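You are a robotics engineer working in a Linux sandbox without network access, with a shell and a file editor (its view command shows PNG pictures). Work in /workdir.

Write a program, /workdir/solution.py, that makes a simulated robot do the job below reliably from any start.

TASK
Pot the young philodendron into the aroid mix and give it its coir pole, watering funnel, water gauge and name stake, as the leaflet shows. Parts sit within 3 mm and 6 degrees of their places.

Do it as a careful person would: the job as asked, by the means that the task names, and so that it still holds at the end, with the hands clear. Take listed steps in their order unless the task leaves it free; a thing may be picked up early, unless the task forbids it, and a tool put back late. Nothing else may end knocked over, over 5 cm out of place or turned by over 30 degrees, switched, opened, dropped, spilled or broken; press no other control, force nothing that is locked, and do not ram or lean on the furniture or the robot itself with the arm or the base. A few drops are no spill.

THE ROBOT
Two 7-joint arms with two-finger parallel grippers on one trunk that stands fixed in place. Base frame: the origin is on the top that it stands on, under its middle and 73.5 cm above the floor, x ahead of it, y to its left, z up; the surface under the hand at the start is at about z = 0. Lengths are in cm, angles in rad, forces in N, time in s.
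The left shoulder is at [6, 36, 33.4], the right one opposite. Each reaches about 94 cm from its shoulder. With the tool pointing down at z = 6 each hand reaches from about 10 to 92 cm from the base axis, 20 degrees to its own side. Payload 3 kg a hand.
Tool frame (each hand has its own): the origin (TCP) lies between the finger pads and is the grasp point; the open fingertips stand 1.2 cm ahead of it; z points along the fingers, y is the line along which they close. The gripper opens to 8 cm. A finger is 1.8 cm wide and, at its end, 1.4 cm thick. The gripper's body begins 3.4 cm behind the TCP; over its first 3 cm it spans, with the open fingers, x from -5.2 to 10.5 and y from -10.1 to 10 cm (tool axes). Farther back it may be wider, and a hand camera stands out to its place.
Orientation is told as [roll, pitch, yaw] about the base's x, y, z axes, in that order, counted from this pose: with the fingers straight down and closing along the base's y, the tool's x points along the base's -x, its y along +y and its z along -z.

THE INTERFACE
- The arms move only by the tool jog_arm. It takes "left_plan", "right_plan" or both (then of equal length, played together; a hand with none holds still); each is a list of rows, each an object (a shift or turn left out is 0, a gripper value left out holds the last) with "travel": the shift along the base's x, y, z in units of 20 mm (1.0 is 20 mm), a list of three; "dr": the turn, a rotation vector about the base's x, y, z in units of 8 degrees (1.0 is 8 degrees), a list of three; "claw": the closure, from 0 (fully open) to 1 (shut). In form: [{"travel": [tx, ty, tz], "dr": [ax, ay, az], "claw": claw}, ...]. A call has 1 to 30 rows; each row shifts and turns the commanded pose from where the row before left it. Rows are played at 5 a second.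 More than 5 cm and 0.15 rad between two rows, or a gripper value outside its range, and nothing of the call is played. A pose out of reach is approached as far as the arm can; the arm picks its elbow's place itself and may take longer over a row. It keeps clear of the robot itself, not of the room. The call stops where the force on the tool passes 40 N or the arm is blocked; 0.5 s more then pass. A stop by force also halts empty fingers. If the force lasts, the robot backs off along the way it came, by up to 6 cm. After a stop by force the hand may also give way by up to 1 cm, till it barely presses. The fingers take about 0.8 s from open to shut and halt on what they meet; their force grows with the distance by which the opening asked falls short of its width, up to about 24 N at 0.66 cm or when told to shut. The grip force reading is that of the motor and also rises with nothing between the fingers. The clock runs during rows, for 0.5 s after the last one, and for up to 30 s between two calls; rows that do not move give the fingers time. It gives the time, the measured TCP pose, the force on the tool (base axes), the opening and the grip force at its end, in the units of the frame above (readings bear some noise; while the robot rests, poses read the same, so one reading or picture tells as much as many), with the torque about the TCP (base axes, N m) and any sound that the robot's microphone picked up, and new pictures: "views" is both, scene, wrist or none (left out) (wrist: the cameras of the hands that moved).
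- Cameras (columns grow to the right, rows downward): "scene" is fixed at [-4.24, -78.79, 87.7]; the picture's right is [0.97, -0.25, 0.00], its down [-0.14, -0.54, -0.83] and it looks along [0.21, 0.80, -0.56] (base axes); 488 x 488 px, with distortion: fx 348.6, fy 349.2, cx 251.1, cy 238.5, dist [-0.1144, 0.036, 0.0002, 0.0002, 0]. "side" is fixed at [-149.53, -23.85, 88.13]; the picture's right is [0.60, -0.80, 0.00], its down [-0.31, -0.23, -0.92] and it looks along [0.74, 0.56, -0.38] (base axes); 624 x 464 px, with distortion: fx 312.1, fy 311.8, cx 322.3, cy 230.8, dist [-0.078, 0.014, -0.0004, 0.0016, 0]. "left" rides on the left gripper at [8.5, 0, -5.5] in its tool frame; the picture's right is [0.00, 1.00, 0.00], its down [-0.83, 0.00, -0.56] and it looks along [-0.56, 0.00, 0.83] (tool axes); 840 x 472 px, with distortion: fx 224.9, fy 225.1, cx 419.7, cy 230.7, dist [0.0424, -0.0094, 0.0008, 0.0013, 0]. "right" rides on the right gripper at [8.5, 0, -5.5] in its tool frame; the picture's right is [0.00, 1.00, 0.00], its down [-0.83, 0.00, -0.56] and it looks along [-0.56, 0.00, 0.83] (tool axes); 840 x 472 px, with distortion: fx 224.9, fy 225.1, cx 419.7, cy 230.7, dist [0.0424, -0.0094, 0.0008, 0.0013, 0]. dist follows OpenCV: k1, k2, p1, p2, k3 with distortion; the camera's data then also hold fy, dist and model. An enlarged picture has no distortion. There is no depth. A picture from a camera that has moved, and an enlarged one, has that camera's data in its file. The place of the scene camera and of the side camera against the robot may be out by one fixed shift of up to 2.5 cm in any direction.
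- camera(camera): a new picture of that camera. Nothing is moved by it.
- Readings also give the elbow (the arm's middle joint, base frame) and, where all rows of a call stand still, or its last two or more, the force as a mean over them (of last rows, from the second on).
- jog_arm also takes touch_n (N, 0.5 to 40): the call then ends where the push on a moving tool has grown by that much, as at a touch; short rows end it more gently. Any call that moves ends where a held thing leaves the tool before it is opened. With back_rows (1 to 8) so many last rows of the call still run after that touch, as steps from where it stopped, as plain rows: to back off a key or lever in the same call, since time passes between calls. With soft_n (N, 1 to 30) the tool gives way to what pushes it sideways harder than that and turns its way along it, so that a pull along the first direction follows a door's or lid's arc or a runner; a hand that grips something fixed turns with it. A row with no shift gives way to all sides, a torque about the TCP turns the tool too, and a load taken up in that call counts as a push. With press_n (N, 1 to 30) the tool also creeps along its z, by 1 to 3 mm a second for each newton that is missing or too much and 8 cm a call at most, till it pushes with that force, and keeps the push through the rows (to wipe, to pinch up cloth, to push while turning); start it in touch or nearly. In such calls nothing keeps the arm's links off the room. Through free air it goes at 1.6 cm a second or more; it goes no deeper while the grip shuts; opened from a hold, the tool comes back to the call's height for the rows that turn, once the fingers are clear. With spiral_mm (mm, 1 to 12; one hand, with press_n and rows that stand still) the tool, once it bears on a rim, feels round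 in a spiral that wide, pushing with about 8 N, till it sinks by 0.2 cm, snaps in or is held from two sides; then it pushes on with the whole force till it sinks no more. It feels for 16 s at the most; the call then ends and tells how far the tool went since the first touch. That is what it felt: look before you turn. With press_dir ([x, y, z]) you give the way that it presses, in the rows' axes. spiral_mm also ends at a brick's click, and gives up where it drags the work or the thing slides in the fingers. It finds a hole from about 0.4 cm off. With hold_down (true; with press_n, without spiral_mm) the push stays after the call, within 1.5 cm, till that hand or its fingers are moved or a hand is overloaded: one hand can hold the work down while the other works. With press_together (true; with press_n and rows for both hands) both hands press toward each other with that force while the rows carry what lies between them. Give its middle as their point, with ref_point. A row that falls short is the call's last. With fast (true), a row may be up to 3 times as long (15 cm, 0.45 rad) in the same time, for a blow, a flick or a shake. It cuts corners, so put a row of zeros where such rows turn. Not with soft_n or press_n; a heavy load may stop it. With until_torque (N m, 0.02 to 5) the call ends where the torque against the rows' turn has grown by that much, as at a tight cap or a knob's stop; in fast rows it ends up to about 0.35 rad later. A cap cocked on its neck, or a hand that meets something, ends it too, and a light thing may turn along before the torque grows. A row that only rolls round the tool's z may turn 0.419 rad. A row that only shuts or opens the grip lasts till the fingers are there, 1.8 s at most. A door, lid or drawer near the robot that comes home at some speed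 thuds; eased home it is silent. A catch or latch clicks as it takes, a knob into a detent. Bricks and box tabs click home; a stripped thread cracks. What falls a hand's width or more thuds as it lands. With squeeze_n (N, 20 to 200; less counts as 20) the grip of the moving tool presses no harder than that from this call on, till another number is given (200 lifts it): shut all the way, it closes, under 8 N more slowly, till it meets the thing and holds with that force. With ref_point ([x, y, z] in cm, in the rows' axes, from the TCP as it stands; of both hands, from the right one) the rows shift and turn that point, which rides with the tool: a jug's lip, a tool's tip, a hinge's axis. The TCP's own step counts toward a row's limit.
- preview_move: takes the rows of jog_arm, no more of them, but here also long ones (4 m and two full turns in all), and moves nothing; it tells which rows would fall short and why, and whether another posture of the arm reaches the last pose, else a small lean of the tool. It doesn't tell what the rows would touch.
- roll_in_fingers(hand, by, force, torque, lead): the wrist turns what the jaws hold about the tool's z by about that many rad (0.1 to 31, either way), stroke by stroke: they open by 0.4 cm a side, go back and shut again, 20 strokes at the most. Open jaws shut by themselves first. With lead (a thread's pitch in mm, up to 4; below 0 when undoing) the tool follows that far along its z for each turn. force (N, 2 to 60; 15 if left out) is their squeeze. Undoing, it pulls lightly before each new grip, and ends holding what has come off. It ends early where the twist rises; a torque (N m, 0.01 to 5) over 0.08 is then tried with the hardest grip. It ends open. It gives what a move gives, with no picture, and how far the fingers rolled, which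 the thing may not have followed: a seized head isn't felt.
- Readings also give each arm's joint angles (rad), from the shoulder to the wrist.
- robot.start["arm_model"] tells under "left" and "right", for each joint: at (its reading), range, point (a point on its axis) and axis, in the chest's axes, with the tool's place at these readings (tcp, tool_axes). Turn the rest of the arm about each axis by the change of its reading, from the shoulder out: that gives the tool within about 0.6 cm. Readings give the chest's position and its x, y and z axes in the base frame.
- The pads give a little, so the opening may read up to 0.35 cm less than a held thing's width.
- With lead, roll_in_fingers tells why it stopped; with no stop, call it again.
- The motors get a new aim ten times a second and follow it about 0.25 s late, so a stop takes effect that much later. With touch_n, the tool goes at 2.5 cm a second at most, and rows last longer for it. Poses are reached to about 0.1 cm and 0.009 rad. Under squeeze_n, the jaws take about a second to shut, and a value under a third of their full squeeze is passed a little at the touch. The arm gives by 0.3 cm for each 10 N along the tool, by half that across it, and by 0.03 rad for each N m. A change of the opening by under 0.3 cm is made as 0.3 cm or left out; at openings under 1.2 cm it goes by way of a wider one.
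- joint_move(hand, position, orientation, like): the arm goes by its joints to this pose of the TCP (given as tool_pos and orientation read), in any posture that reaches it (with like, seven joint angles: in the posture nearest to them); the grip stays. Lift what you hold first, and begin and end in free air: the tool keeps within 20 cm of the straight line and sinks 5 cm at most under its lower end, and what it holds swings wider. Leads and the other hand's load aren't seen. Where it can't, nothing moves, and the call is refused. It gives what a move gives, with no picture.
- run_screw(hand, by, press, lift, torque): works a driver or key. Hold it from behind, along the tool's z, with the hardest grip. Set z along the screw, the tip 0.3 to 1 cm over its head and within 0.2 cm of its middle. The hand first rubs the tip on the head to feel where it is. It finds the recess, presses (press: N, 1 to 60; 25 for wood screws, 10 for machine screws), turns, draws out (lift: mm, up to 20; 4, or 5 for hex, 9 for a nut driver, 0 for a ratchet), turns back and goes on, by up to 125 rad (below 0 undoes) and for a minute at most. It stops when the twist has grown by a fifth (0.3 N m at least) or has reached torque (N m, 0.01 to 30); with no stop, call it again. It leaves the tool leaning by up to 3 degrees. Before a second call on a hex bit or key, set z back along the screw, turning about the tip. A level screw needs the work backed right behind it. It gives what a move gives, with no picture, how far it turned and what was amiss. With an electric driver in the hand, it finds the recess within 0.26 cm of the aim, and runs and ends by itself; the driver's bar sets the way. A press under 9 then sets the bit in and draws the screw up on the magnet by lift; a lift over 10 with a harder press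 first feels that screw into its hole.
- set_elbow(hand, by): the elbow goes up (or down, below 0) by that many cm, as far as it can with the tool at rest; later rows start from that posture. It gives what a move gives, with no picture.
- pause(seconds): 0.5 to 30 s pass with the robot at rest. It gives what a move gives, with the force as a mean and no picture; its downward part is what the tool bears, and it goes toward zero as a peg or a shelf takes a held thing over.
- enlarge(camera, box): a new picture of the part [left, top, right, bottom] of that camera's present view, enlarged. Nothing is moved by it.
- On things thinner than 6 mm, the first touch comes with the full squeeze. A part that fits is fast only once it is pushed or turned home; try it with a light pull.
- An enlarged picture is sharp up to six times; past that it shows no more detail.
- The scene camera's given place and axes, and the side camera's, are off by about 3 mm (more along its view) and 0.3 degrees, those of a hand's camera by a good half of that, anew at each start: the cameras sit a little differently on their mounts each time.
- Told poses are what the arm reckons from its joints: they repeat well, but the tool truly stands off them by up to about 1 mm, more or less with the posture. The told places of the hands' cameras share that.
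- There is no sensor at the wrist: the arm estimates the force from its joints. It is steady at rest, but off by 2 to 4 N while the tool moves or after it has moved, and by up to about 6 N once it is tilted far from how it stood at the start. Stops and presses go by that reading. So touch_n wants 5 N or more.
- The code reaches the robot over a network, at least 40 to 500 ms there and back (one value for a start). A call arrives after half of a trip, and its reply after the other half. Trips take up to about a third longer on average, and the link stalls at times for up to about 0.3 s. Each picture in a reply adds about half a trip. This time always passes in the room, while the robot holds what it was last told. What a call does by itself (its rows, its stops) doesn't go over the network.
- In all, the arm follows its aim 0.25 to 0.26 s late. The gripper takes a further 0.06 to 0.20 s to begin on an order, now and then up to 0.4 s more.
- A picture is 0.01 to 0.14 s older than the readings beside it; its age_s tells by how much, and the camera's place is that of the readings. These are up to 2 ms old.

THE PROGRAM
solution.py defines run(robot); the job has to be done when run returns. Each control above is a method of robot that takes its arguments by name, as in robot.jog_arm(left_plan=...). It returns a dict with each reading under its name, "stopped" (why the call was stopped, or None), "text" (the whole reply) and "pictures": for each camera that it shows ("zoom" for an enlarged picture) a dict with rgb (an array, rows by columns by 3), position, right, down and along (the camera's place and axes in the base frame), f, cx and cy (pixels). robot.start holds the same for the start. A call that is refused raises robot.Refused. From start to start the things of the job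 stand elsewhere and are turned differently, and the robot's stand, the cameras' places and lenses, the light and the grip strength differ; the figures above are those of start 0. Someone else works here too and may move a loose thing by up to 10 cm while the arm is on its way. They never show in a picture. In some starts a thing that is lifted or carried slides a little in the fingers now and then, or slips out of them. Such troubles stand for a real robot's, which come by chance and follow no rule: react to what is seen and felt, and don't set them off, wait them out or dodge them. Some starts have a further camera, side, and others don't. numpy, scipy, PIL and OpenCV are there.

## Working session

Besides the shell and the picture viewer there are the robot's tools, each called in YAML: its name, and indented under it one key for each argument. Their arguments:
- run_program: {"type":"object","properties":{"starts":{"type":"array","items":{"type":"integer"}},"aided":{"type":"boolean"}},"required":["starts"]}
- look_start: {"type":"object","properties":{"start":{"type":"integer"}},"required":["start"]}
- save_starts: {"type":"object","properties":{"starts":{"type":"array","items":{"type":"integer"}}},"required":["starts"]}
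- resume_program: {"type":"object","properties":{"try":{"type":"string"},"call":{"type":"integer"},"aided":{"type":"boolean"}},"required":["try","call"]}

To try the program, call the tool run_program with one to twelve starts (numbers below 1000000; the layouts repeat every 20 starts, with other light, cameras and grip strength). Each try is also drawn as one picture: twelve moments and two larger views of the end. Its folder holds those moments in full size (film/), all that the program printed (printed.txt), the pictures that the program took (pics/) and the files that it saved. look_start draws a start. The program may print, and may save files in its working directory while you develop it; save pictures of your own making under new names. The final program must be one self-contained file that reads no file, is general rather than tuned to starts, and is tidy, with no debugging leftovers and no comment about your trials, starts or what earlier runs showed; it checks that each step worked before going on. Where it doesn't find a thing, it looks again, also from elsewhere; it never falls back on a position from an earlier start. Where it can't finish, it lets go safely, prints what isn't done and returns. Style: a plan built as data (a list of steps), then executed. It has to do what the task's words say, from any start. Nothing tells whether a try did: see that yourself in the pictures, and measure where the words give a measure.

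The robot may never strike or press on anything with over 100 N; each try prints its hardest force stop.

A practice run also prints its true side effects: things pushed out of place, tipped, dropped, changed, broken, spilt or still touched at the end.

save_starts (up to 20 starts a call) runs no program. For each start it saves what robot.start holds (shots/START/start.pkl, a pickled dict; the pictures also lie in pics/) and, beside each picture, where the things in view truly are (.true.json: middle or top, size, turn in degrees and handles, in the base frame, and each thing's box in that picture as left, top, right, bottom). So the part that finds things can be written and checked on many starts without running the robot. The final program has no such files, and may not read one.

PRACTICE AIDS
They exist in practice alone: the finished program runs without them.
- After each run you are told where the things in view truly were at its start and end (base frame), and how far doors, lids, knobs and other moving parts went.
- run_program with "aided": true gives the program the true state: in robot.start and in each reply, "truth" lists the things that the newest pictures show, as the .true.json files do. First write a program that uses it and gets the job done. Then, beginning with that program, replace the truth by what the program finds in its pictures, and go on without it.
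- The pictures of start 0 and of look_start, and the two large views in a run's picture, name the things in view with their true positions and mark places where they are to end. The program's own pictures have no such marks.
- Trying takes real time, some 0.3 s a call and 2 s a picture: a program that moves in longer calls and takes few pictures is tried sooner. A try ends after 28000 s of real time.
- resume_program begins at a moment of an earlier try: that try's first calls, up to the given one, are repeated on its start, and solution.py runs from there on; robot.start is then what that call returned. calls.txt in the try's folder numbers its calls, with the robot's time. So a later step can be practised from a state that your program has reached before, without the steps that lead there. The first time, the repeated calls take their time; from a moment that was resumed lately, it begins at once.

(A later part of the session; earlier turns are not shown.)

```bash
cd /workdir; cat dev/src/2_shapes.py
```

```text
# ---------------------------------------------------------------- the things

Piece = namedtuple('Piece', 'colour points bulk sharp', defaults=(True,))

# A grip: the point held, how far ahead of the TCP it lies, the tool's headings and its liked, least
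# and most pitch (degrees, in the thing's axes), the opening to come and go with, the width held,
# and how far the thing twists between the pads as it is lifted.
Grip = namedtuple('Grip', 'point ahead headings pitches opening release width twist', defaults=(0,))

ANY_HEADING = tuple(range(0, 360, 15))


class Shape:
    """A thing as convex pieces, with z up from its foot.

    Its mark is a colour and a radius to spot it by; falls are the headings it can tip over to.
    A hollow thing goes over a peg, any other into a hole.
    """

    def __init__(self, name, pieces, mark=None, grips=(), falls=(0,), is_round=False, is_soft=False, is_hollow=False):
        self.name, self.pieces, self.mark, self.grips, self.falls = name, pieces, mark, grips, falls
        self.is_round, self.is_soft, self.is_hollow = is_round, is_soft, is_hollow
        self.points = np.concatenate([piece.points for piece in pieces])
        self.middle = (self.points.min(0) + self.points.max(0)) / 2

    def above(self, height):
        """The shape without what lies under a height."""
        pieces = [piece._replace(points=np.maximum(piece.points, (-99, -99, height)))
                  for piece in self.pieces if piece.points[:, 2].max() > height]
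        return Shape(self.name, pieces, self.mark, is_round=self.is_round)

    def skin(self):
        halves = [np.split(piece.points, 2) for piece in self.pieces]
        return np.concatenate([np.linspace(*pair, 7).reshape(-1, 3) for pair in halves])


def drum(colour, low, high, radius, top_radius=None, at=(0.0, 0.0)):
    """An upright cylinder or cone; a disc where low and high are the same."""
    top_radius = top_radius or radius
    turn = np.linspace(0, math.tau, 48 if radius > 3 else 32, endpoint=False)
    rings = [np.stack([at[0] + r * np.cos(turn), at[1] + r * np.sin(turn), np.full(len(turn), h)], 1)
             for h, r in sorted({(low, radius), (high, top_radius)})]
    bulk = [(*at, low + (high - low) * t, radius + (top_radius - radius) * t)
            for t in np.linspace(0, 1, math.ceil((high - low) / 2) + 1)]
    return Piece(colour, np.concatenate(rings), np.array(bulk))


def block(colour, low, high, size, at=(0.0, 0.0)):
    corners = np.array([(at[0] + sx * size[0] / 2, at[1] + sy * size[1] / 2, h)
                        for h in sorted({low, high}) for sx in (-1, 1) for sy in (-1, 1)])
    bulk = np.unique(lattice(corners.min(0), corners.max(0), 2.0), axis=0)
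    return Piece(colour, corners, np.c_[bulk, np.full(len(bulk), 0.2)])


def stalk(start, end, radius):
    ring = drum('stalk', 0, 0, radius).points[::4]
    bulk = np.c_[np.linspace(start, end, 4), np.full(4, radius)]
    return Piece('stalk', np.r_[ring + start, ring + end], bulk)


def leaf(base, tip, side, arch):
    along = np.linspace(0, 1, 12)[:, None] ** 1.3
    rib = base + along * np.subtract(tip, base) + np.sin(math.pi * along) * arch
    half = np.abs(np.sin(math.pi * along ** 0.61)) ** 0.85 * side
    rim = np.concatenate([rib + half, (rib - half)[1:-1]])
    return Piece('leaf', rim, np.c_[rim[1::2], np.full(len(rim[1::2]), 0.3)])


SOIL_HEIGHT = 8.53
BOARD_THICKNESS = 0.9

PLANTER = Shape('planter', (
    drum('glaze', 0, 9.08, 6.5, 7.5)._replace(sharp=False),
    drum('rim', 9.08, 9.08, 7.5),
    drum('soil', 9.1, 9.1, 6.98),
    drum('hole', 8.5, 8.5, 2.31, at=(0, -3.1)),
    drum('white', SOIL_HEIGHT, SOIL_HEIGHT, 0.96, at=(4.8, 1.6)),
    drum('hole', SOIL_HEIGHT, SOIL_HEIGHT, 0.61, at=(4.8, 1.6)),
    block('white', SOIL_HEIGHT, SOIL_HEIGHT, (1.73, 0.95), at=(-4.7, 1.2)),
    block('hole', SOIL_HEIGHT, SOIL_HEIGHT, (1.21, 0.46), at=(-4.7, 1.2)),
    drum('green', 8.5, 8.93, 2.0, at=(0, 3.4)),
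    drum('green', 8.93, 10.85, 0.7, at=(0, 3.4)),
), ('soil', 5.0))

PLANT = Shape('philodendron', (
    drum('pot', 0, 4.74, 1.97, 2.38),
    drum('soil', 4.74, 4.74, 2.24),
    stalk((0.03, -0.25, 4.6), (-0.04, -0.1, 9.63), 0.32),
    leaf((-0.01, -1.69, 9.4), (-1.05, -5.8, 9.86), (1.64, -0.56, 0.06), (-0.27, -0.07, 0.04)),
    leaf((1.24, -0.92, 10.47), (4.65, -3.28, 10.91), (0.89, 1.37, 0.01), (0.24, -0.11, 0.34)),
    leaf((-1.23, -0.62, 10.88), (-5.38, -1.94, 12.36), (0.46, -1.65, 0.02), (-0.12, 0.1, 0.55)),
    leaf((0.13, -0.34, 12.73), (0.62, -3.57, 15.13), (1.27, 0.19, 0.07), (-0.06, 0.02, 0.44)),
), ('leaf', 2.5), (
    Grip((0.25, -1.5, 13.7), 0, (282,), (10, -5, 20), 4.4, 4.0, 2.6, -5.5),
    Grip((0.25, -1.5, 13.7), 0, (282, 102), (10, -50, 50), 4.4, 4.0, 2.6, -5.5),
), falls=ANY_HEADING[::2], is_soft=True)

GAUGE = Shape('water gauge', (
    drum('white', 0, 2.66, 0.59),
    drum('white', 2.66, 3.47, 1.01),
    drum('clear', 3.47, 7.5, 0.81),
    drum('red', 4.26, 4.87, 0.5),
), ('red', 0.5), (
    Grip((0, 0, 6.4), 0, ANY_HEADING, (10, -50, 55), 4.0, 3.0, 1.6),
), is_round=True)

STAKE = Shape('name stake', (
    block('bamboo', 0, 5.0, (1.2, 0.42)),
    block('bamboo', 5.0, 7.05, (3.5, 0.42)),
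), ('bamboo', 1.0), (
    Grip((-0.3, 0, 6.2), 0, (0, 180), (20, -55, 60), 2.4, 1.6, 0.42),
), falls=(90,))

POLE = Shape('pole section', (
    drum('coir', 0, 6.95, 2.15),
    drum('clay', 6.95, 6.95, 2.14),
    drum('green', 6.95, 8.86, 0.7),
), ('coir', 2.0), (
    Grip((0, 0, 6.2), 0, ANY_HEADING, (10, -50, 55), 6.8, 5.6, 4.2),
), is_round=True, is_hollow=True)

FUNNEL = Shape('funnel', (
    drum('green', 0, 2.45, 1.58),
    drum('green', 2.45, 4.79, 1.6, 2.58),
    drum('shade', 4.79, 4.79, 2.26),
), ('green', 2.0), (
    Grip((0, 0, 1.85), 0, ANY_HEADING, (0, -5, 5), 7.4, 7.0, 3.2),
    Grip((0, 0, 4.7), 0.35, ANY_HEADING, (15, -50, 50), 7.6, 6.6, 5.15),
), is_round=True, is_hollow=True)

HOLDER = Shape('stake holder', (block('wood', 0, 2.55, (5.0, 3.0)),), ('wood', 1.5))
REST = Shape('drilled block', (block('wood', 0, 2.55, (4.0, 4.0)), drum('hole', 2.55, 2.55, 0.7)), ('wood', 1.5))
BOARD = Shape('board', (block('board', 0, 0, (88.0, 32.5)),))
PLANTER_TOP = Shape('planter top', PLANTER.pieces[1:2])
IN_HOLDER = (pose(z=0.4), 2.15)


class Seat(namedtuple('Seat', 'base offset depth')):
    """A place on another thing, and how deep a part goes in or on there."""

    @property
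    def at(self):
        return self.base.at @ self.offset


class Thing:
    """A shape, the pose of its foot and, if it has one, its seat."""

    def __init__(self, shape, at, seat=None):
        self.shape, self.at, self.seat = shape, at, seat

    @property
    def points(self):
        return moved(self.at, self.shape.points)

    @property
    def middle(self):
        return moved(self.at, self.shape.middle[None])[0]

    @property
    def showing(self):
        """The shape without what is sunk in its seat."""
        return self.shape.above(self.seat.depth) if self.seat and not self.shape.is_hollow else self.shape

    @property
    def fallen(self):
        return tilt(self.at) > 10 * DEG

    def hides(self, other, eye):
        """Whether this thing would be in front, where it and another show at the same spot."""
        if self.seat and self.seat.base is other:
            return True
        if other.seat and other.seat.base is self:
            return False
        return np.linalg.norm(self.middle - eye) < np.linalg.norm(other.middle - eye)

    def columns(self):
        """Rows of x, y, top and radius: what a hand coming from above has to miss."""
        bulk = np.concatenate([piece.bulk for piece in self.shape.pieces])
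        points = moved(self.at, bulk[:, :3])
        points[:, 2] += bulk[:, 3] * math.sin(tilt(self.at))
        return np.c_[points, bulk[:, 3]]


# ---------------------------------------------------------------- the plan

# A step: the part, what it goes on, its place in that thing's axes, and how deep it goes in or on.
Step = namedtuple('Step', 'title shape base offset depth')

PLAN = (
    Step('plant in its pocket', PLANT, PLANTER, pose(0, -3.12, 5.6), 2.9),
    Step('water gauge in the ring', GAUGE, PLANTER, pose(4.8, 1.6, 5.8), 2.75),
    Step('name stake in the slot', STAKE, PLANTER, pose(-4.7, 1.2, 5.6), 2.95),
    Step('first pole section', POLE, PLANTER, pose(0, 3.4, 9.0), 2.0),
    Step('second pole section', POLE, POLE, pose(z=7.0), 2.0),
    Step('third pole section', POLE, POLE, pose(z=7.0), 2.0),
    Step('funnel on the pole', FUNNEL, POLE, pose(z=7.0), 2.0),
)
```

```bash
cd /workdir; cat dev/src/3_vision.py
```

```text
# ---------------------------------------------------------------- seeing

# Logs of red / green, blue / green and brightness, each against the board's; then their spreads.
COLOURS = {
    'board': (0.00, -0.01, -0.10, 0.012, 0.025, 0.35),
    'table': (0.26, -0.24, -0.15, 0.02, 0.03, 0.30),
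    'wood': (0.255, -0.185, -0.20, 0.025, 0.04, 0.38),
    'bamboo': (0.205, -0.24, -0.15, 0.03, 0.06, 0.38),
    'white': (0.07, 0.08, 0.05, 0.028, 0.03, 0.38),
    'clear': (0.04, 0.06, -0.20, 0.04, 0.03, 0.25),
    'red': (0.59, 0.05, -0.42, 0.18, 0.05, 0.30),
    'coir': (0.29, -0.18, -1.10, 0.05, 0.07, 0.32),
    'clay': (0.38, -0.16, -0.96, 0.045, 0.05, 0.36),
    'pot': (0.21, -0.045, -1.05, 0.07, 0.06, 0.42),
    'soil': (0.26, -0.02, -0.95, 0.10, 0.075, 0.45),
    'hole': (0.17, 0.03, -1.60, 0.08, 0.12, 0.60),
    'leaf': (-0.50, -0.73, -1.05, 0.16, 0.30, 0.38),
    'stalk': (-0.16, -0.56, -1.27, 0.07, 0.15, 0.30),
    'green': (-0.30, -0.19, -0.87, 0.085, 0.07, 0.40),
    'shade': (-0.43, -0.26, -1.40, 0.12, 0.08, 0.35),
    'rim': (-0.42, 0.16, -0.27, 0.085, 0.03, 0.25),
    'glaze': (-0.19, 0.02, -0.58, 0.07, 0.03, 0.28),
}
UNSEEN = 0.2


def camera_pose(picture):
    matrix = np.eye(4)
    matrix[:3, :3] = np.stack([picture['right'], picture['down'], picture['along']], 1)
    matrix[:3, 3] = picture['position']
    return matrix


def fill(canvas, pixels, value):
    """Paints the convex hull of some pixels and gives the indices of its corners."""
    pixels = np.clip(pixels, -4000, 4000).astype(np.float32)
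    corners = cv2.convexHull(pixels, returnPoints=False)[:, 0]
    cv2.fillConvexPoly(canvas, np.round(pixels[corners] * 16).astype(np.int32), value, shift=4)
    return corners


class View:
    """An enlarged picture from a hand's camera."""

    def __init__(self, picture, hand):
        self.hand = hand
        self.told = camera_pose(picture)
        self.focal = picture['f']
        self.centre = np.array([picture['cx'], picture['cy']])
        self.rgb = picture['rgb'].astype(np.float32)
        self.likenesses = {}
        self.hidden = np.zeros(self.rgb.shape[:2], np.uint8)
        for low, high in hand_boxes(hand.width)[:5]:
            corners = lattice(np.maximum(low, (-9, -99, -6)), high, 99)
            fill(self.hidden, self.pixels(moved(inverse(hand.lens), corners)), 1)
        self.hidden = cv2.dilate(self.hidden, np.ones((5, 5), np.uint8), iterations=1 + int(self.focal / 300))

    @property
    def camera(self):
        return self.told @ self.hand.correction

    def pixels(self, points):
        """Where points given in the camera's axes show."""
        return points[..., :2] / np.maximum(points[..., 2:], 0.5) * self.focal + self.centre

    def cover(self, things):
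        """This view without the part that these things take up."""
        view = copy.copy(self)
        view.likenesses = {}
        for thing in things:
            seen = inverse(self.camera) @ thing.at
            mask = np.zeros_like(self.hidden)
            for piece in thing.showing.pieces:
                points = moved(seen, piece.points)
                if points[:, 2].min() > 1:
                    fill(mask, self.pixels(points), 1)
            view.hidden = view.hidden | cv2.dilate(mask, np.ones((7, 7), np.uint8))
        return view

    def shows(self, points):
        """The share of some points that is in the picture and not hidden."""
        pixels = np.round(self.pixels(moved(inverse(self.camera), points))).astype(int)
        pixels = pixels[((pixels >= 0) & (pixels < self.hidden.shape[::-1])).all(1)]
        return (self.hidden[pixels[:, 1], pixels[:, 0]] == 0).sum() / len(points)

    def board_colour(self):
        """The middle colour of all that is grey-green in the picture."""
        logs = np.log(cv2.GaussianBlur(self.rgb, (0, 0), 2.0) + 5)[self.hidden == 0]
        tint = logs[:, (0, 2)] - logs[:, 1:2]
        middle, wide = np.array([-0.04, -0.16]), np.array([0.11, 0.14])
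        for _ in range(3):
            near = (np.abs(tint - middle) < wide).all(1)
            if near.sum() < 2000:
                return None
            middle, wide = np.median(tint[near], axis=0), np.array([0.03, 0.05])
        return np.median(logs[near], axis=0)

    def paint(self, shape, seen, corner=(0, 0), size=None, shrink=1):
        """A map of which piece shows where (counted from 1), and each piece's outline."""
        eye = inverse(seen)[2, 3]
        order = sorted(range(len(shape.pieces)), key=lambda i: (
            shape.pieces[i].colour != 'clear', i if shape.pieces[i].points[-1, 2] < eye else 99 - i))
        labels = np.zeros(self.hidden.shape if size is None else size[::-1], np.uint8)
        outlines = {}
        for i in order:
            points = shape.pieces[i].points
            pixels = (self.pixels(moved(seen, points)) + 0.5) / shrink - 0.5 - corner
            outlines[i] = points[fill(labels, pixels, i + 1)]
        return labels, outlines

    def ray(self, pixel, height):
        """The point at a height that shows at a pixel."""
        way = self.camera[:3, :3] @ np.r_[(pixel - self.centre) / self.focal, 1]
        return self.camera[:3, 3] + way * (height - self.camera[2, 3]) / min(way[2], -0.05)

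    def likeness(self, colour, shrink):
        """For each pixel of the shrunk picture, how well the colour explains it, from 0 to 1."""
        if shrink not in self.likenesses:
            small = cv2.resize(cv2.GaussianBlur(self.rgb, (0, 0), 1.0), None, fx=1 / shrink, fy=1 / shrink,
                               interpolation=cv2.INTER_AREA)
            logs = np.log(small + 5) - self.hand.board_colour
            tint = np.dstack([logs[..., 0] - logs[..., 1], logs[..., 2] - logs[..., 1], logs.mean(2)])
            odds = np.array([-np.log(model[3:]).sum() - 4 * np.log1p((((tint - model[:3]) / model[3:]) ** 2).sum(2) / 5)
                             for model in COLOURS.values()])
            maps = np.exp(0.4 * (odds - odds.max(0))).astype(np.float32)
            maps[:, cv2.resize(self.hidden, small.shape[1::-1], interpolation=cv2.INTER_NEAREST) > 0] = UNSEEN
            self.likenesses[shrink] = dict(zip(COLOURS, maps))
        return self.likenesses[shrink][colour]

    def spots(self, colour, radius, level):
        """Pixels at the middle of patches of a colour that are about that wide, the clearest first."""
        size = radius * self.focal / (self.camera[2, 3] - level - 3)
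        shrink = 2 if size < 20 else 4
        likeness = self.likeness(colour, shrink)
        near, far = (cv2.GaussianBlur(likeness, (0, 0), k * size / shrink) for k in (0.6, 2.0))
        patch = near - far
        window = np.ones((2 * int(size / shrink) + 1,) * 2, np.uint8)
        rows, columns = np.nonzero((patch == cv2.dilate(patch, window)) & (patch > 0.1))
        order = np.argsort(-patch[rows, columns])
        return np.c_[columns, rows][order] * shrink + (shrink - 1) / 2

    def match(self, shape, at, slack):
        """How well the colours show a shape within slack (cm) of a pose, and where they show it best."""
        seen = inverse(self.camera) @ at
        points = moved(seen, shape.points)
        if points[:, 2].min() < 1.5:
            return 0.0, at
        scale = self.focal / points[:, 2].mean()
        pixels = self.pixels(points)
        shrink = 2 if np.ptp(pixels, axis=0).max() < 200 else 4
        band, play = max(2, round(0.5 * scale / shrink)), math.ceil(slack * scale / shrink)
        limit = np.array(self.hidden.shape[::-1])
        if (pixels.max(0) < 0).any() or (pixels.min(0) > limit).any():
            return 0.0, at
        pixels = np.clip(pixels, -limit, 2 * limit)
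        corner = np.floor(pixels.min(0) / shrink).astype(int) - band - 1
        size = np.ceil(pixels.max(0) / shrink).astype(int) + band + 2 - corner
        labels = self.paint(shape, seen, corner, size, shrink)[0]
        around = (cv2.dilate(labels, np.ones((2 * band + 1,) * 2, np.uint8)) > 0) & (labels == 0)
        colours = [piece.colour for piece in shape.pieces]
        crop = np.array([[1, 0, play - corner[0]], [0, 1, play - corner[1]]], float)
        scores, weights = np.zeros((2 * play + 1,) * 2), 1e-6
        for colour in set(colours):
            inside = np.array([False] + [other == colour for other in colours])[labels]
            if inside.sum() > 3:
                template = (inside / inside.sum() - around / max(1, around.sum())).astype(np.float32)
                part = cv2.warpAffine(self.likeness(colour, shrink), crop, (size + 2 * play).tolist(),
                                      flags=cv2.INTER_NEAREST, borderValue=UNSEEN)
                scores += math.sqrt(inside.sum()) * cv2.matchTemplate(part, template, cv2.TM_CCORR)
                weights += math.sqrt(inside.sum())
        shift = np.array(np.unravel_index(scores.argmax(), scores.shape)[::-1]) - play
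        middle = moved(at, shape.middle[None])[0]
        step = self.ray(self.pixels(moved(seen, shape.middle[None])[0]) + shift * shrink, middle[2]) - middle
        return scores.max() / weights, pose(*step) @ at

    def contour(self, shape, seen):
        """Points of the thing on the edges that should show, with their pixels and normals."""
        labels, outlines = self.paint(shape, seen)
        colours = np.array([''] + [piece.colour for piece in shape.pieces])
        rank = np.zeros(len(colours), int)
        rank[np.array(list(outlines)) + 1] = np.arange(1, len(colours))
        size = np.array(labels.shape[::-1])
        found = []
        for i, corners in outlines.items():
            if not shape.pieces[i].sharp or len(corners) < 3:
                continue
            ring = np.r_[corners, corners[:1]]
            sides = np.diff(self.pixels(moved(seen, ring)), axis=0)
            lengths = np.linalg.norm(sides, axis=1) + 1e-9
            ends = np.cumsum(lengths)
            along = np.linspace(0, ends[-1], int(np.clip(ends[-1] / 5, 24, 150)), endpoint=False) + 0.1
            side = np.minimum(np.searchsorted(ends, along), len(ends) - 1)
            share = 1 - (ends[side] - along) / lengths[side]
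            points = ring[side] + share[:, None] * (ring[side + 1] - ring[side])
            pixels = self.pixels(moved(seen, points))
            normals = sides[side][:, ::-1] * (1, -1) / lengths[side, None]
            keep = ((pixels > 4) & (pixels < size - 5)).all(1)
            points, pixels, normals = points[keep], pixels[keep], normals[keep]
            inner, outer = (np.round(pixels + step * normals).astype(int).T[::-1] for step in (-1.5, 2.5))
            inside, outside = labels[tuple(inner)], labels[tuple(outer)]
            keep = (inside == i + 1) & (rank[outside] < rank[i + 1]) & (colours[outside] != colours[i + 1])
            keep &= self.hidden[tuple(outer)] + self.hidden[tuple(inner)] == 0
            found.append(np.c_[points, pixels, normals, np.full(len(points), i)][keep])
        return np.split(np.concatenate(found + [np.zeros((0, 8))]), (3, 5, 7), axis=1)

    def edges(self, pixels, normals, reach):
        """How far out along each normal the picture's edge lies, and how clear it is."""
        step = max(0.5, reach / 8)
        across = np.arange(-13, 14) * step
        tangents = normals[:, ::-1] * (1, -1)
        spots = (pixels[:, None, None] + across[:, None, None] * normals[:, None, None]
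                 + np.arange(-3, 4)[:, None] * max(1.0, step * 0.7) * tangents[:, None, None])
        spots = spots.reshape(len(pixels), -1, 2).astype(np.float32)
        smooth = cv2.GaussianBlur(self.rgb, (0, 0), max(0.7, step * 0.7))
        profile = cv2.remap(smooth, spots, None, cv2.INTER_LINEAR, borderMode=cv2.BORDER_REPLICATE)
        profile = np.log(profile.reshape(len(pixels), len(across), 7, 3).mean(2) + 25)
        change = sum(weight * (profile[:, 4 + k:23 + k] - profile[:, 4 - k:23 - k])
                     for k, weight in ((1, 0.3), (2, 0.35), (3, 0.2), (4, 0.1)))
        grey = change.mean(2, keepdims=True)
        strength = np.sqrt(grey[..., 0] ** 2 + 3 * ((change - grey) ** 2).sum(2))
        middle = strength[:, 1:-1]
        peaks = middle * ((middle >= strength[:, :-2]) & (middle >= strength[:, 2:]))
        best = (peaks * np.exp(-0.5 * (across[5:-5] / (0.7 * reach)) ** 2)).argmax(1)
        rows = np.arange(len(pixels))
        before, peak, after = (strength[rows, best + k] for k in range(3))
        offset = across[5 + best] + step * np.clip(0.5 * (after - before) / (2 * peak - before - after + 1e-6), -1, 1)
        clarity = peaks[rows, best]
        return offset, clarity ** 2 / (clarity ** 2 + 0.08 ** 2)


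Fit = namedtuple('Fit', 'values support')


def fit_edges(views, shape, seen, values, spread, reach=0.35, rounds=6):
    """Moves a model's outline onto the edges in the pictures.

    seen(values, view) is the pose of the shape in a view's camera. The values are held near
    their first guess by their spread. Edges are sought within reach (cm), then ever closer.
    """
    first, values, spread = np.array(values, float), np.array(values, float), np.array(spread, float)
    support = 0.0
    for turn in range(rounds):
        slopes, offsets, weights, scales = [], [], [], []
        for view in views:
            now = seen(values, view)
            points, pixels, normals, _ = view.contour(shape, now)
            if len(points) < 5:
                continue
            size = view.focal / np.median(moved(now, points)[:, 2])
            span = max(4.0, size * max(0.09, reach * 0.6 ** turn))
            offset, weight = view.edges(pixels, normals, span)
            trials = [view.pixels(moved(seen(values + 1e-4 * unit, view), points)) for unit in np.eye(len(values))]
            slopes.append(np.einsum('knd,nd->nk', (np.array(trials) - pixels) / 1e-4, normals))
            offsets.append(offset), weights.append(weight), scales.append(np.full(len(offset), span / 4))
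        if not slopes:
            return Fit(values, 0.0)
        slopes, offsets, weights, scales = map(np.concatenate, (slopes, offsets, weights, scales))
        change = np.zeros(len(values))
        for widen in (3, 2, 1.5, 1, 1, 1):
            trust = weights / (1 + ((offsets - slopes @ change) / (scales * widen)) ** 2) ** 1.5
            rows = slopes * (trust / scales ** 2 / 4)[:, None]
            normal = rows.T @ slopes + np.diag(spread ** -2.0)
            change = np.linalg.solve(normal, rows.T @ offsets + (first - values) / spread ** 2)
        values += change
        support = float(trust.mean())
    return Fit(values, support)


def turned(shape, at, turn):
    """A pose turned about the shape's middle by a rotation vector in the base's axes."""
    middle = pose(*moved(at, shape.middle[None])[0])
    return middle @ nudge([0, 0, 0, *turn]) @ inverse(middle) @ at


def grounded(shape, at, level):
    return pose(z=level - moved(at, shape.points)[:, 2].min()) @ at


def postures(shape, fallen):
    """The ways a shape stands on a level top, or lies after it has tipped over."""
    if not fallen:
        return [pose(yaw=yaw * DEG) for yaw in (ANY_HEADING[:1] if shape.is_round else ANY_HEADING)]
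    heights, lying = shape.points[:, 2], []
    for side in np.radians(shape.falls):
        out = shape.points[:, :2] @ (math.cos(side), math.sin(side))
        angle = np.arctan2(heights, out - out[heights < 0.01].max())[heights > 1].min()
        lying += [pose(pitch=angle, yaw=yaw * DEG) @ pose(yaw=-side) for yaw in ANY_HEADING]
    return lying


def search(view, shape, spot, level, fallen=False):
    """The best pose, and its score, for a shape whose mark shows at a spot."""
    marked = np.concatenate([piece.points for piece in shape.pieces if piece.colour == shape.mark[0]])
    trials = []
    for posture in postures(shape, fallen):
        at = grounded(shape, posture, level)
        mark = moved(at, marked).mean(0)
        trials.append(view.match(shape, pose(*(view.ray(spot, mark[2]) - mark)) @ at, 1.0 + shape.mark[1] * 0.6))
    axes = np.eye(3) if fallen else np.eye(3)[2:] * (not shape.is_round)
    climbed = []
    for _, at in sorted(trials, key=lambda trial: -trial[0])[:3 if fallen else 1]:
        best = view.match(shape, at, 0.8)
        for step in (10, 10, 5, 5, 2.5) if fallen else (7, 3.5):
            for turn in np.r_[axes, -axes] * step * DEG:
                trial = view.match(shape, grounded(shape, turned(shape, best[1], turn), level), 0.8)
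                best = trial if trial[0] > best[0] else best
        climbed.append(best)
    return max(climbed, key=lambda trial: trial[0])


def locate(views, shape, at, spread, reach=0.35):
    """Refines a pose by the edges; spread is its doubt along and about the base's axes."""
    foot = pose(*at[:3, 3])
    rest = inverse(foot) @ at
    fit = fit_edges(views, shape, lambda values, view: inverse(view.camera) @ foot @ nudge(values) @ rest,
                    np.zeros(6), np.maximum(spread, 1e-4), reach)
    return fit.support, foot @ nudge(fit.values) @ rest


def locate_held(view, shape, at):
    """Refines the pose, in the tool's axes, of a thing that can slide and swing between the pads.

    A soft thing is drawn together between them, which is allowed for and then left out.
    """
    def seen(values, _):
        return inverse(view.hand.lens) @ np.diag([1, values[6], 1, 1]) @ nudge(values[:6]) @ at

    def in_plane(values):
        return nudge(values[:6] * (1, 0, 1, 0, 1, 0)) @ at

    squash = min(1.0, view.hand.width / 2.3) if shape.is_soft else 1.0
    spread = (0.3, 0.15, 0.3, 0.1, 0.12, 0.15, 0.1) if shape.is_soft else (0.3, 0.05, 0.3, 0.01, 0.1, 0.01, 1e-4)
    down = -inverse(view.hand.tool)[:3, 2]
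    best = fit_edges([view], shape, seen, [0] * 6 + [squash], spread, reach=0.25)
    for slide, swing in ((0, 0), (0.5, 0), (1.1, 0), (0, 0.12), (0, -0.12), (0.5, 0.25), (0.5, -0.25)):
        fit = fit_edges([view], shape, seen, [*slide * down, 0, swing, 0, squash], spread, reach=0.5, rounds=7)
        best = fit if fit.support > best.support + 0.04 else best
    return best.support, in_plane(best.values)
```

```bash
cd /workdir; cat dev/src/4_hand.py
```

```text
# ---------------------------------------------------------------- the arms

class Arm:
    """Kinematics of one arm, for judging stances before going there."""

    LEAST_WRIST_BEND = 0.2

    def __init__(self, model, chest):
        self.rest = np.array(model['at'])
        self.limits = np.array(model['range'])
        self.limits[5, 0] = max(self.limits[5, 0], self.LEAST_WRIST_BEND)
        self.points = moved(chest, np.array(model['point']))
        self.axes = np.array(model['axis']) @ chest[:3, :3].T
        tool = np.eye(4)
        tool[:3, :3] = np.array(model['tool_axes']).T
        tool[:3, 3] = model['tcp']
        self.tool = chest @ tool
        roll_sense = -np.sign(self.axes[6] @ self.tool[:3, 2])
        self.middle_yaw = roll_sense * self.limits[6].mean()

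    def stances(self, poses, lean=0.0):
        """The stances of tool poses, each with the yaw that the wrist can take."""
        angles = Rotation.from_matrix((poses @ FINGERS_DOWN)[:, :3, :3]).as_euler('xyz')
        out = poses[:, :3, 3] - self.points[0]
        angles[:, 2] = wrapped(angles[:, 2], np.arctan2(out[:, 1], out[:, 0]) + self.middle_yaw + lean)
        return np.c_[poses[:, :3, 3], angles]

    def stance(self, tool, near):
        """The stance of a tool pose, with the wrist the same way round as in another stance."""
        stance = self.stances(tool[None])[0]
        stance[5] = wrapped(stance[5], near[5])
        return stance

    def chain(self, joints):
        frame = np.tile(np.eye(4), (len(joints), 1, 1))
        points, axes = [], []
        for point, axis, turn in zip(self.points, self.axes, (joints - self.rest).T):
            points.append(frame[:, :3, :3] @ point + frame[:, :3, 3])
            axes.append(frame[:, :3, :3] @ axis)
            step = np.tile(np.eye(4), (len(joints), 1, 1))
            step[:, :3, :3] = Rotation.from_rotvec(np.outer(turn, axis)).as_matrix()
            step[:, :3, 3] = point - step[:, :3, :3] @ point
            frame = frame @ step
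        return np.stack(points, 1), np.stack(axes, 1), frame @ self.tool

    def solve(self, stances):
        """The joints' places at each stance, and the least room left to a joint's limit."""
        first = self.stances(self.tool[None])
        joints = np.tile(self.rest, (len(stances), 1))
        ease = np.array([1, 1, 1, 0, 1, 0, 0]) * 0.3
        for share in np.minimum(1, np.arange(1, 19) / 10):
            goal = tool_poses(first + share * (stances - first))
            points, axes, tool = self.chain(joints)
            turn = Rotation.from_matrix(goal[:, :3, :3] @ tool[:, :3, :3].swapaxes(1, 2)).as_rotvec()
            error = np.c_[(goal - tool)[:, :3, 3] / 30, turn]
            jacobian = np.concatenate([np.cross(axes, tool[:, None, :3, 3] - points) / 30, axes], 2)
            pull = (self.rest - joints) * ease
            wanted = error - np.einsum('nj,nji->ni', pull, jacobian)
            normal = jacobian.swapaxes(1, 2) @ jacobian + 1e-3 * np.eye(6)
            joints = joints + pull + (jacobian @ np.linalg.solve(normal, wanted[..., None]))[..., 0]
        room = np.minimum(joints - self.limits[:, 0], self.limits[:, 1] - joints).min(1)
        return points, np.where(np.linalg.norm(error, axis=1) < 0.02, room, -1.0)


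def hand_boxes(opening):
    """The gripper as boxes in the tool's frame: fingers first."""
    boxes = []
    for side in (-1, 1):
        for inner, outer, back, front in ((0, 1.4, -0.5, 1.2), (0.9, 3.0, -3.4, -0.5)):
            low, high = sorted(side * (opening / 2 + y) for y in (inner, outer))
            boxes.append(((-0.9, low, back), (0.9, high, front)))
    return boxes + [((-2.1, -10.2, -10.3), (2.1, 10.2, -3.4)), ((-5.2, -1.6, -8.3), (-2.1, 1.6, -4.4)),
                    ((6.8, -1.6, -7.8), (10.5, 1.6, -3.8)), ((2.1, -1.2, -12.0), (8.5, 1.2, -7.8)),
                    ((-3.0, -9.5, -14.0), (3.0, 9.5, -12.0))]


class Hand:
    """One gripper with its arm and its camera."""

    PAD_FACE = np.array([(0.84, 0, 1.09), (0.84, 0.946, 1.09), (0.84, 0.946, -0.42), (0.84, 0, -0.42)])
    SQUEEZE = 20

    def __init__(self, robot, side):
        self.robot, self.side = robot, side
        self.reading = robot.start
        chest = np.eye(4)
        chest[:3, :3] = np.array(robot.start['chest axes']).T
        chest[:3, 3] = robot.start['chest position']
        self.arm = Arm(robot.start['arm_model'][side], chest)
        self.aim = self.arm.stances(self.arm.tool[None])[0]
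        self.aim = self.stance
        self.outward = 1 if side == 'left' else -1
        self.wide = robot.start['pictures'].get(side) or robot.camera(camera=side)['pictures'][side]
        self.mount = inverse(self.tool) @ camera_pose(self.wide)
        self.correction = np.eye(4)
        self.calibrated = False
        self.board_colour = None
        self.load = None
        self.bias = np.eye(4)

    @property
    def stance(self):
        stance = np.r_[self.reading[self.side + '_tool_pos'], self.reading[self.side + '_orientation']]
        stance[5] = wrapped(stance[5], self.aim[5])
        return stance

    @property
    def tool(self):
        return tool_poses(self.stance)[0]

    @property
    def lens(self):
        return self.mount @ self.correction

    @property
    def width(self):
        return self.reading[self.side + '_gripper_width']

    def balls(self, stances, opening):
        """Centres and radii of balls that cover hand and forearm, and the room in the joints."""
        tools = tool_poses(stances)
        skin = np.concatenate([lattice(low, high, 1.7) for low, high in hand_boxes(opening)])
        flange = np.array([(0, 0, z) for z in (-16.0, -19.0, -22.0)])
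        joints, room = self.arm.solve(stances)
        links = [tools[:, :3, 3] - 20.7 * tools[:, :3, 2], joints[:, 5], joints[:, 3]]
        wrist = [links[0] + t * (links[1] - links[0]) for t in (0.5, 1)]
        forearm = [links[1] + t * (links[2] - links[1]) for t in np.linspace(0.1, 1, 8)]
        centres = np.concatenate([moved(tools, np.r_[skin, flange]), np.stack(wrist + forearm, 1)], 1)
        radii = np.r_[np.where(skin[:, 2] < -3, 0.1, 0), np.full(3, 5.2), np.full(10, 7.0)]
        return centres, radii, room

    def jog(self, rows, **options):
        self.reading = self.robot.jog_arm(**{self.side + '_plan': rows}, **options)
        return self.reading['stopped']

    def glide(self, goal, pace=None, **options):
        """A straight move that starts and ends softly; gives the reason if it was stopped."""
        pace = pace or (2.2 if self.load else 3.2)
        start = self.aim
        change = goal - start
        count = max(np.linalg.norm(change[:3]) / pace, np.abs(change[3:]).sum() / 0.11)
        shares = np.minimum(1.0, 0.4 * np.arange(1, math.ceil(count) + 3))
        shares = np.cumsum(np.r_[0, np.minimum(shares, shares[::-1])]) if count > 1 else np.arange(2)
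        path = start + np.outer(shares / shares[-1], change)
        tools = tool_poses(path)
        turns = Rotation.from_matrix(tools[1:, :3, :3] @ tools[:-1, :3, :3].swapaxes(1, 2)).as_rotvec()
        rows = [{'travel': (shift / 2).tolist(), 'dr': (turn / (8 * DEG)).tolist()}
                for shift, turn in zip(np.diff(path[:, :3], axis=0), turns)]
        for first in range(0, len(rows), 30):
            self.aim = path[min(first + 30, len(rows))]
            stopped = self.jog(rows[first:first + 30], **options)
            if not stopped and gulf(self.aim, self.stance) > 0.8:
                stopped = 'it fell short of its goal'
            if stopped:
                self.aim = path[min(first + 15, len(rows))]
                self.aim = self.stance
                return stopped
        return None

    def move(self, goal, pace=None, **options):
        """A straight move that has to arrive."""
        stopped = gulf(goal, self.aim) > 0.02 and self.glide(goal, pace, **options)
        if stopped:
            raise Trouble(f'the {self.side} hand was stopped: {stopped}')

    def settle(self):
        self.reading = self.robot.pause(seconds=0.5)

    def trim(self, goal):
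        """Takes up the little by which the arm stands off a stance; that holds for the next centimetre or so."""
        self.settle()
        self.move(self.aim + goal - self.stance)

    def open(self, width):
        if abs(self.width - width) > 0.2:
            self.jog([{'claw': float(np.clip(1 - width / 8, 0, 1))}] * 2)

    def grip(self, thing, grasp):
        """Shuts the fingers on a thing, which they bring to their middle."""
        at = inverse(self.tool) @ thing.at
        self.jog([{'claw': 1.0}] * 4, squeeze_n=self.SQUEEZE)
        at[1, 3] -= moved(at, np.array([grasp.grip.point]))[0, 1]
        self.load = Thing(thing.shape, at)
        self.check_load()

    def release(self, opening):
        self.open(opening)
        self.load = None

    def loads(self):
        return [Thing(self.load.shape, self.tool @ self.load.at)] if self.load else []

    def check_load(self):
        if self.width < 0.2:
            self.load = None
            raise Trouble('the fingers are empty')

    def see_load(self):
        """Looks how the load now sits between the fingers."""
        view = self.look(self.loads()[0].points)
        support, at = locate_held(view, self.load.shape, self.load.at)
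        if support > 0.3 and self.load.shape is not STAKE:
            self.load.at = at

    def frame(self, points):
        """The box in the camera's picture that takes in some points given in the tool's axes."""
        seen = moved(inverse(self.lens), points)
        flat = seen[:, :2] / np.maximum(seen[:, 2:], 0.5)
        out = np.minimum((flat ** 2).sum(1, keepdims=True), 5)
        k1, k2 = self.wide.get('dist', (0, 0))[:2]
        size = np.array(self.wide['rgb'].shape[1::-1])
        pixels = flat * (1 + k1 * out + k2 * out ** 2) * self.wide['f'] + (self.wide['cx'], self.wide['cy'])
        low, high = np.clip(pixels.min(0), 0, size) - 10, np.clip(pixels.max(0), 0, size) + 10
        half = np.maximum((high - low) / 2, (70, 40))
        half = np.minimum(np.maximum(half, half[::-1] * (1.3, 0.56)), size * (0.36, 0.5))
        middle = np.clip((low + high) / 2, half, size - half)
        return [int(value) for value in (*(middle - half), *(middle + half))]

    def look(self, points):
        """A picture, taken at rest and enlarged on some points."""
        self.settle()
        box = self.frame(moved(inverse(self.tool), points))
        return View(self.robot.enlarge(camera=self.side, box=box)['pictures']['zoom'], self)

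    def calibrate(self):
        """Finds how the camera truly sits by the edges of the finger pads."""
        self.open(6.0)
        face = self.PAD_FACE + (0, self.width / 2, 0)
        pads = Shape('pads', [Piece('pad', face * (1, side, 1), None) for side in (-1, 1)])
        view = self.look(moved(self.tool, pads.points * 1.1))
        view.hidden[:] = 0
        for side in (-1, 1):
            bumps = lattice((0.8, -0.4, -1), (0.9, 0.4, 1.6), 9) + (0, side * self.width / 2, 0)
            fill(view.hidden, view.pixels(moved(inverse(self.mount), bumps)), 1)
        fit = fit_edges([view], pads, lambda values, _: inverse(self.mount @ nudge(values)),
                        np.zeros(6), [0.17] * 3 + [0.003] * 3, reach=0.6, rounds=7)
        if fit.support > 0.6:
            self.correction, self.calibrated = nudge(fit.values), True
```

```bash
cd /workdir; cat dev/src/5_bench.py dev/src/6_scout.py
```

```text
# ---------------------------------------------------------------- keeping clear

Grasp = namedtuple('Grasp', 'cost grip hold pick place')
HOVER = 6.0
PARKED = (38, 48, 38)


def holds(shape, grip):
    """A grip's tool poses in the thing's axes, by pitch and heading, and the cost of each."""
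    liked, least, most = grip.pitches
    pitches = np.arange(least, most + 1, 5)
    poses = np.array([[pose(*grip.point, 0, pitch * DEG, yaw * DEG) @ FINGERS_DOWN @ pose(z=-grip.ahead)
                       for yaw in grip.headings] for pitch in pitches])
    cost = np.zeros(poses.shape[:2]) + np.abs(pitches - liked)[:, None] / 8
    points = moved(inverse(poses), shape.skin()[::2])
    for opening, back in [(grip.width + 0.3, 0)] + [(grip.opening, back) for back in (0, 1.5, 3, 4.5)]:
        for low, high in hand_boxes(opening):
            cost[((points + (0, 0, back) > low) & (points + (0, 0, back) < high)).all(-1).any(-1)] = np.inf
    return poses, cost


class Bench:
    """What stands where, and which ways are free."""

    EASEL_FOOT = 17.8
    EASEL_SLOPE = 60 * DEG
    EASEL_HEIGHT = 27.0

    def __init__(self):
        self.board = None
        self.planter = None
        self.fitted = []
        self.loose = []

    @property
    def level(self):
        return self.board.at[2, 3]

    def on_board(self, point, margin=0.0):
        return (np.abs(moved(inverse(self.board.at), point[None])[0, :2]) < BOARD.points[-1, :2] - margin).all()

    def floor(self, point):
        return self.level - BOARD_THICKNESS * (not self.on_board(point))

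    def things(self):
        return [self.planter] + self.fitted + self.loose

    def shift(self, thing, at):
        """Gives a thing a new pose; what is seated on it goes along."""
        change, thing.at = at @ inverse(thing.at), at
        for other in self.fitted + self.loose:
            if other.seat and other.seat.base is thing:
                self.shift(other, change @ other.at)

    def remove(self, thing):
        self.loose = [other for other in self.loose if other is not thing]
        self.fitted = [other for other in self.fitted if other is not thing]

    def clearance(self, centres, radii, skip=None):
        """For each row of balls, the least gap to the things and to the leaflet's easel behind the board."""
        if not self.board:
            return (centres[..., 2] - radii).min(1) - self.EASEL_HEIGHT
        ahead = centres[..., 0] - self.board.at[0, 3] - self.EASEL_FOOT
        slope = centres[..., 2] * math.cos(self.EASEL_SLOPE) - ahead * math.sin(self.EASEL_SLOPE)
        gaps = (np.maximum(slope, centres[..., 2] - self.EASEL_HEIGHT) - radii).min(1)
        x, y, z = np.moveaxis(centres.astype(np.float32), -1, 0)
        radii = radii.astype(np.float32)
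        for thing in self.things():
            if thing is not skip:
                for cx, cy, top, radius in thing.columns().astype(np.float32):
                    out, up = np.hypot(x - cx, y - cy) - radius, z - top
                    gap = np.hypot(np.maximum(out, 0), np.maximum(up, 0)) - radii
                    gaps = np.minimum(gaps, gap.min(1))
        return gaps

    def strain(self, hand, stances, opening, skip=None):
        """How tight each stance is: 0 with room all round, infinite where it can't be taken."""
        centres, radii, room = hand.balls(stances, opening)
        gap = self.clearance(centres, radii, skip)
        low = (centres[..., 2] - radii).min(1) - [self.floor(stance[:3]) for stance in stances]
        beside = np.maximum(PARKED[1] - 13 + hand.outward * centres[..., 1], PARKED[2] - 5 - centres[..., 2])
        gap = np.minimum(gap, (beside - radii).min(1))
        tight = np.maximum(0, 3 - gap) ** 2 + 100 * np.maximum(0, 0.25 - room) ** 2
        return np.where((gap > 0.1) & (low > 0.03) & (room > 0.03), tight, np.inf)

    def judge(self, hand, tools, cost, opening, skip):
        """The stance for each tool pose, by the better way round for the wrist, and its strain."""
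        poses = tools.reshape(-1, 4, 4)
        worthwhile = (-poses[:, 2, 2] > math.cos(76 * DEG)) & np.isfinite(cost.ravel())
        stances = hand.arm.stances(poses)
        strains = np.full(len(poses), np.inf)
        for lean in (0, 35 * DEG, -35 * DEG):
            other = hand.arm.stances(poses, lean)
            rows = np.flatnonzero(worthwhile & ((np.abs(other[:, 5] - stances[:, 5]) > 1) | (lean == 0)))
            if len(rows):
                strain = self.strain(hand, other[rows], opening, skip)
                better = rows[strain < strains[rows]]
                stances[better], strains[rows] = other[better], np.minimum(strain, strains[rows])
        return stances.reshape(*cost.shape, 6), strains.reshape(cost.shape)

    def grasp(self, hand, thing, seat):
        """The best way to take a thing that also lets the hand put it on a seat, or None."""
        options = []
        for rank, grip in enumerate(thing.shape.grips):
            poses, cost = holds(thing.shape, grip)
            picks, at_pick = self.judge(hand, thing.at @ poses, cost, grip.opening, thing)
            usable = np.isfinite(at_pick).any(1, keepdims=True) & np.isfinite(cost)
            places, at_place = self.judge(hand, seat.at @ poses, np.where(usable, 0, np.inf), grip.release, thing)
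            swing = np.abs(picks[:, :, None, 5] - places[:, None, :, 5])
            total = (cost + at_pick)[:, :, None] + (at_place + 0.1 * np.abs(places[..., 5]))[:, None] + 0.3 * swing
            if not thing.shape.is_round:
                total += np.where(np.eye(len(grip.headings)), 0, np.inf)
            for p, i, j in np.argwhere(np.isfinite(total)):
                options.append(Grasp(total[p, i, j] + 6 * rank, grip, poses[p, i], picks[p, i], places[p, j]))
        blocked = set()
        for grasp in sorted(options, key=lambda option: option.cost):
            ends = [(grasp.pick, grasp.grip.opening), (grasp.place, grasp.grip.release)]
            if not any(stance.tobytes() in blocked for stance, _ in ends):
                shut = {stance.tobytes() for stance, opening in ends if not self.passable(hand, stance, opening, thing)}
                if not shut:
                    return grasp
                blocked |= shut
        return None

    def passable(self, hand, stance, opening, skip):
        """Whether the hand can come to a stance along its fingers, and rise from it."""
        hover = backed(stance, HOVER)
        way = np.array([(stance + hover) / 2, hover, raised(stance, 6), raised(hover, 7)])
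        return np.isfinite(self.strain(hand, way, opening, skip)).all()

    def route(self, hand, goal):
        """Stances that lead up, across and down to a goal, no higher and no farther round than need be."""
        start = hand.aim
        between = (start + goal) / 2
        out = np.r_[between[:2] - hand.arm.points[0, :2], 0, 0, 0, 0]
        out /= np.linalg.norm(out)
        upright = between * (1, 1, 1, 0, 0, 1)
        best, most = None, -np.inf
        for via in (between, upright, between + 8 * out, upright + 8 * out, upright + 16 * out, upright - 8 * out):
            across = np.r_[np.linspace(start, via, 13), np.linspace(via, goal, 13)[1:]]
            across[:, 2] = max(start[2], goal[2])
            across[:, 2] += self.headroom(hand, across)
            room = hand.arm.solve(across)[1]
            room = (room - np.minimum(0, np.linspace(room[0], room[-1], len(room)))).min()
            if room > most + 0.02:
                best, most = [across[0], across[12], across[-1], goal], room
                if via is between:
                    del best[1]
            if most > 0.04:
                break
        return best

    def headroom(self, hand, stances):
        """How much higher a row of stances has to be to pass over everything, with the hand's load."""
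        centres, radii, _ = hand.balls(stances, hand.width)
        if hand.load:
            carried = moved(tool_poses(stances) @ hand.load.at, hand.load.shape.points[::3])
            centres, radii = np.concatenate([centres, carried], 1), np.r_[radii, np.zeros(carried.shape[1])]
        last, wanted = len(stances) - 1, None
        for extra in np.arange(0, 40, 1.5):
            gaps = self.clearance(centres + (0, 0, extra), radii)
            if self.board:
                gaps = np.minimum(gaps, (centres[..., 2] + extra - radii).min(1) - self.level)
            if wanted is None:
                wanted = np.clip(np.interp(range(last + 1), (0, 3, last - 3, last), (gaps[0], 2.5, 2.5, gaps[-1])), 1, 2.5)
            if (gaps > wanted - 0.01).all():
                break
        return extra


# ---------------------------------------------------------------- finding the things

SURE = 0.17
LOOSE_SHAPES = (PLANT, POLE, FUNNEL, REST, HOLDER, GAUGE)


def doubt(shape, shift=0.4, height=0.03, lean=0.0):
    """How far a pose may be out, along and about the base's axes."""
    return shift, shift, height, lean, lean, 0.0 if shape.is_round else 0.25 * shift


def confirm(view, shape, at, spread):
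    """Refines a pose and gives it with a measure of how sure it is that the shape is there."""
    support, at = locate([view], shape, at, spread)
    return support * view.match(shape, at, 0.1)[0], at


class Scout:
    """Takes the hands about, one at a time, and keeps the bench's record true by their cameras."""

    OVERVIEWS = ((46, 8, 36), (54, 24, 40), (36, 24, 40))
    STATIONS = ((11, 23, 30), (0, 33, 30), (16, 12, 38), (-6, 18, 38))

    def __init__(self, robot):
        self.hands = [Hand(robot, side) for side in ('left', 'right')]
        self.bench = Bench()

    def park(self, hand):
        goal = np.r_[np.multiply(PARKED, (1, hand.outward, 1)), 0, 0, 0]
        if gulf(goal, hand.aim) > 1:
            for stance in self.bench.route(hand, goal):
                hand.move(stance)

    def travel(self, hand, goal):
        for other in self.hands:
            if other is not hand:
                self.park(other)
        for stance in self.bench.route(hand, goal):
            hand.move(stance)

    def look_down(self, hand, place, area):
        """A picture of an area from a place, with the camera looking straight down."""
        stance = np.r_[place, 0, math.acos(hand.mount[2, 2]), 0]
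        while self.bench.board and self.bench.strain(hand, stance[None], 8)[0] > 0.5 and stance[2] < 50:
            stance = raised(stance, 3)
        self.travel(hand, stance)
        if not hand.calibrated:
            hand.calibrate()
        hand.open(8)
        view = hand.look(area)
        if hand.board_colour is None:
            hand.board_colour = view.board_colour()
        return view if hand.board_colour is not None else None

    def find_planter(self):
        bench = self.bench
        for x, y, z in self.OVERVIEWS:
            for hand in self.hands:
                view = self.look_down(hand, (x, y * hand.outward, z), lattice((10, -70, 0), (70, 70, 0), 99))
                for spot in view.spots(*PLANTER.mark, BOARD_THICKNESS)[:4] if view else ():
                    at = search(view, PLANTER, spot, BOARD_THICKNESS)[1]
                    sure, at = confirm(view, PLANTER, at, doubt(PLANTER))
                    if sure > SURE:
                        bench.planter = Thing(PLANTER, at)
                        board = view.match(BOARD, at, 6.0)[1]
                        bench.board = Thing(BOARD, locate([view], BOARD, board, doubt(BOARD, 1.0, 0), 1.5)[1])
                        self.take_stock(view)
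                        return
        raise Trouble('the planter was not found')

    def spot(self, view, shape, fallen=False):
        """The things of a shape that a picture shows on the bench, standing or fallen."""
        bench, found = self.bench, []
        for spot in view.spots(*shape.mark, bench.level)[:8]:
            point = view.ray(spot, bench.level + 2)
            if not bench.on_board(point, -10 if shape.grips else 1) or not view.shows(point[None]):
                continue
            score, at = search(view, shape, spot, bench.floor(point), fallen)
            if score > 0.25:
                sure, at = confirm(view, shape, at, doubt(shape, 0.4, 0.03 + 0.2 * fallen, 0.1 * fallen))
                if sure > SURE:
                    found.append(Thing(shape, at))
                    view = view.cover(found[-1:])
        return found

    def take_stock(self, view, wanted=None):
        """Brings the list of loose things up to date, and gives those of the wanted shape that show."""
        bench, seen = self.bench, []
        view = view.cover([Thing(PLANTER_TOP, bench.planter.at)] + bench.fitted)
        for shape in LOOSE_SHAPES:
            seen += self.spot(view.cover(seen), shape)
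        for holder in [thing for thing in seen if thing.shape is HOLDER]:
            if holder.at[:3, 0] @ bench.planter.at[:3, 0] < 0:
                holder.at = holder.at @ pose(yaw=math.pi)
            seat = Seat(holder, *IN_HOLDER)
            stake = Thing(STAKE, seat.at, seat)
            if confirm(view, stake.showing, stake.at, doubt(STAKE, 0.15, lean=0.05))[0] > SURE:
                seen.append(stake)
        if wanted and not any(thing.shape is wanted for thing in seen):
            seen += self.spot(view.cover(seen), wanted, fallen=True)
        view = view.cover(seen)
        hidden = [old for old in bench.loose if view.shows(old.points) < 0.7 or not old.shape.grips]
        bench.loose = list(seen)
        for old in hidden:
            same = [thing for thing in bench.loose + bench.fitted if thing.shape is old.shape]
            if len(same) < max(1, sum(step.shape is old.shape for step in PLAN)):
                if all(apart(old.at, thing.at) > 3 for thing in same):
                    bench.loose.append(old)
        return [thing for thing in seen if thing.shape is wanted]

    def find(self, shape):
        """Loose things of a shape, freshly seen; it looks first on the side where one last was."""
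        x, y = self.bench.planter.at[:2, 3]
        last = [thing.middle[1] for thing in self.bench.loose if thing.shape is shape]
        hands = sorted(self.hands, key=lambda hand: -hand.outward * (np.mean(last) - y) if last else abs(hand.stance[1]))
        for ahead, aside, height in self.STATIONS[:2]:
            for hand in hands:
                area = lattice((x - 15, -2, 0), (x + 18, 48, 0), 99) * (1, hand.outward, 1) + (0, y, 0)
                view = self.look_down(hand, (x + ahead, y + aside * hand.outward, height), area)
                found = self.take_stock(view, shape) if view else []
                if found:
                    return found
        raise Trouble(f'no {shape.name} was found')

    def sight(self, hand, thing, spread):
        """Looks at a thing from where the hand is and corrects its pose; tells whether it is there."""
        shape, others = thing.showing, [other for other in self.bench.fitted if other is not thing]
        view = hand.look(moved(thing.at, shape.points))
        eye = view.camera[:3, 3]
        view = view.cover([other for other in others if other.hides(thing, eye)] + hand.loads())
        guesses = [thing.at, view.match(shape, thing.at, 1.2)[1]]
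        guesses += [thing.at @ pose(yaw=turn) for turn in (-0.1, 0.1, -0.2, 0.2) if thing.shape is PLANT]
        sure, at = 0.0, thing.at
        for guess in guesses:
            trial = confirm(view, shape, guess, spread)
            sure, at = trial if trial[0] > sure + 0.02 else (sure, at)
        if sure > SURE:
            self.bench.shift(thing, at)
        return sure > SURE
```

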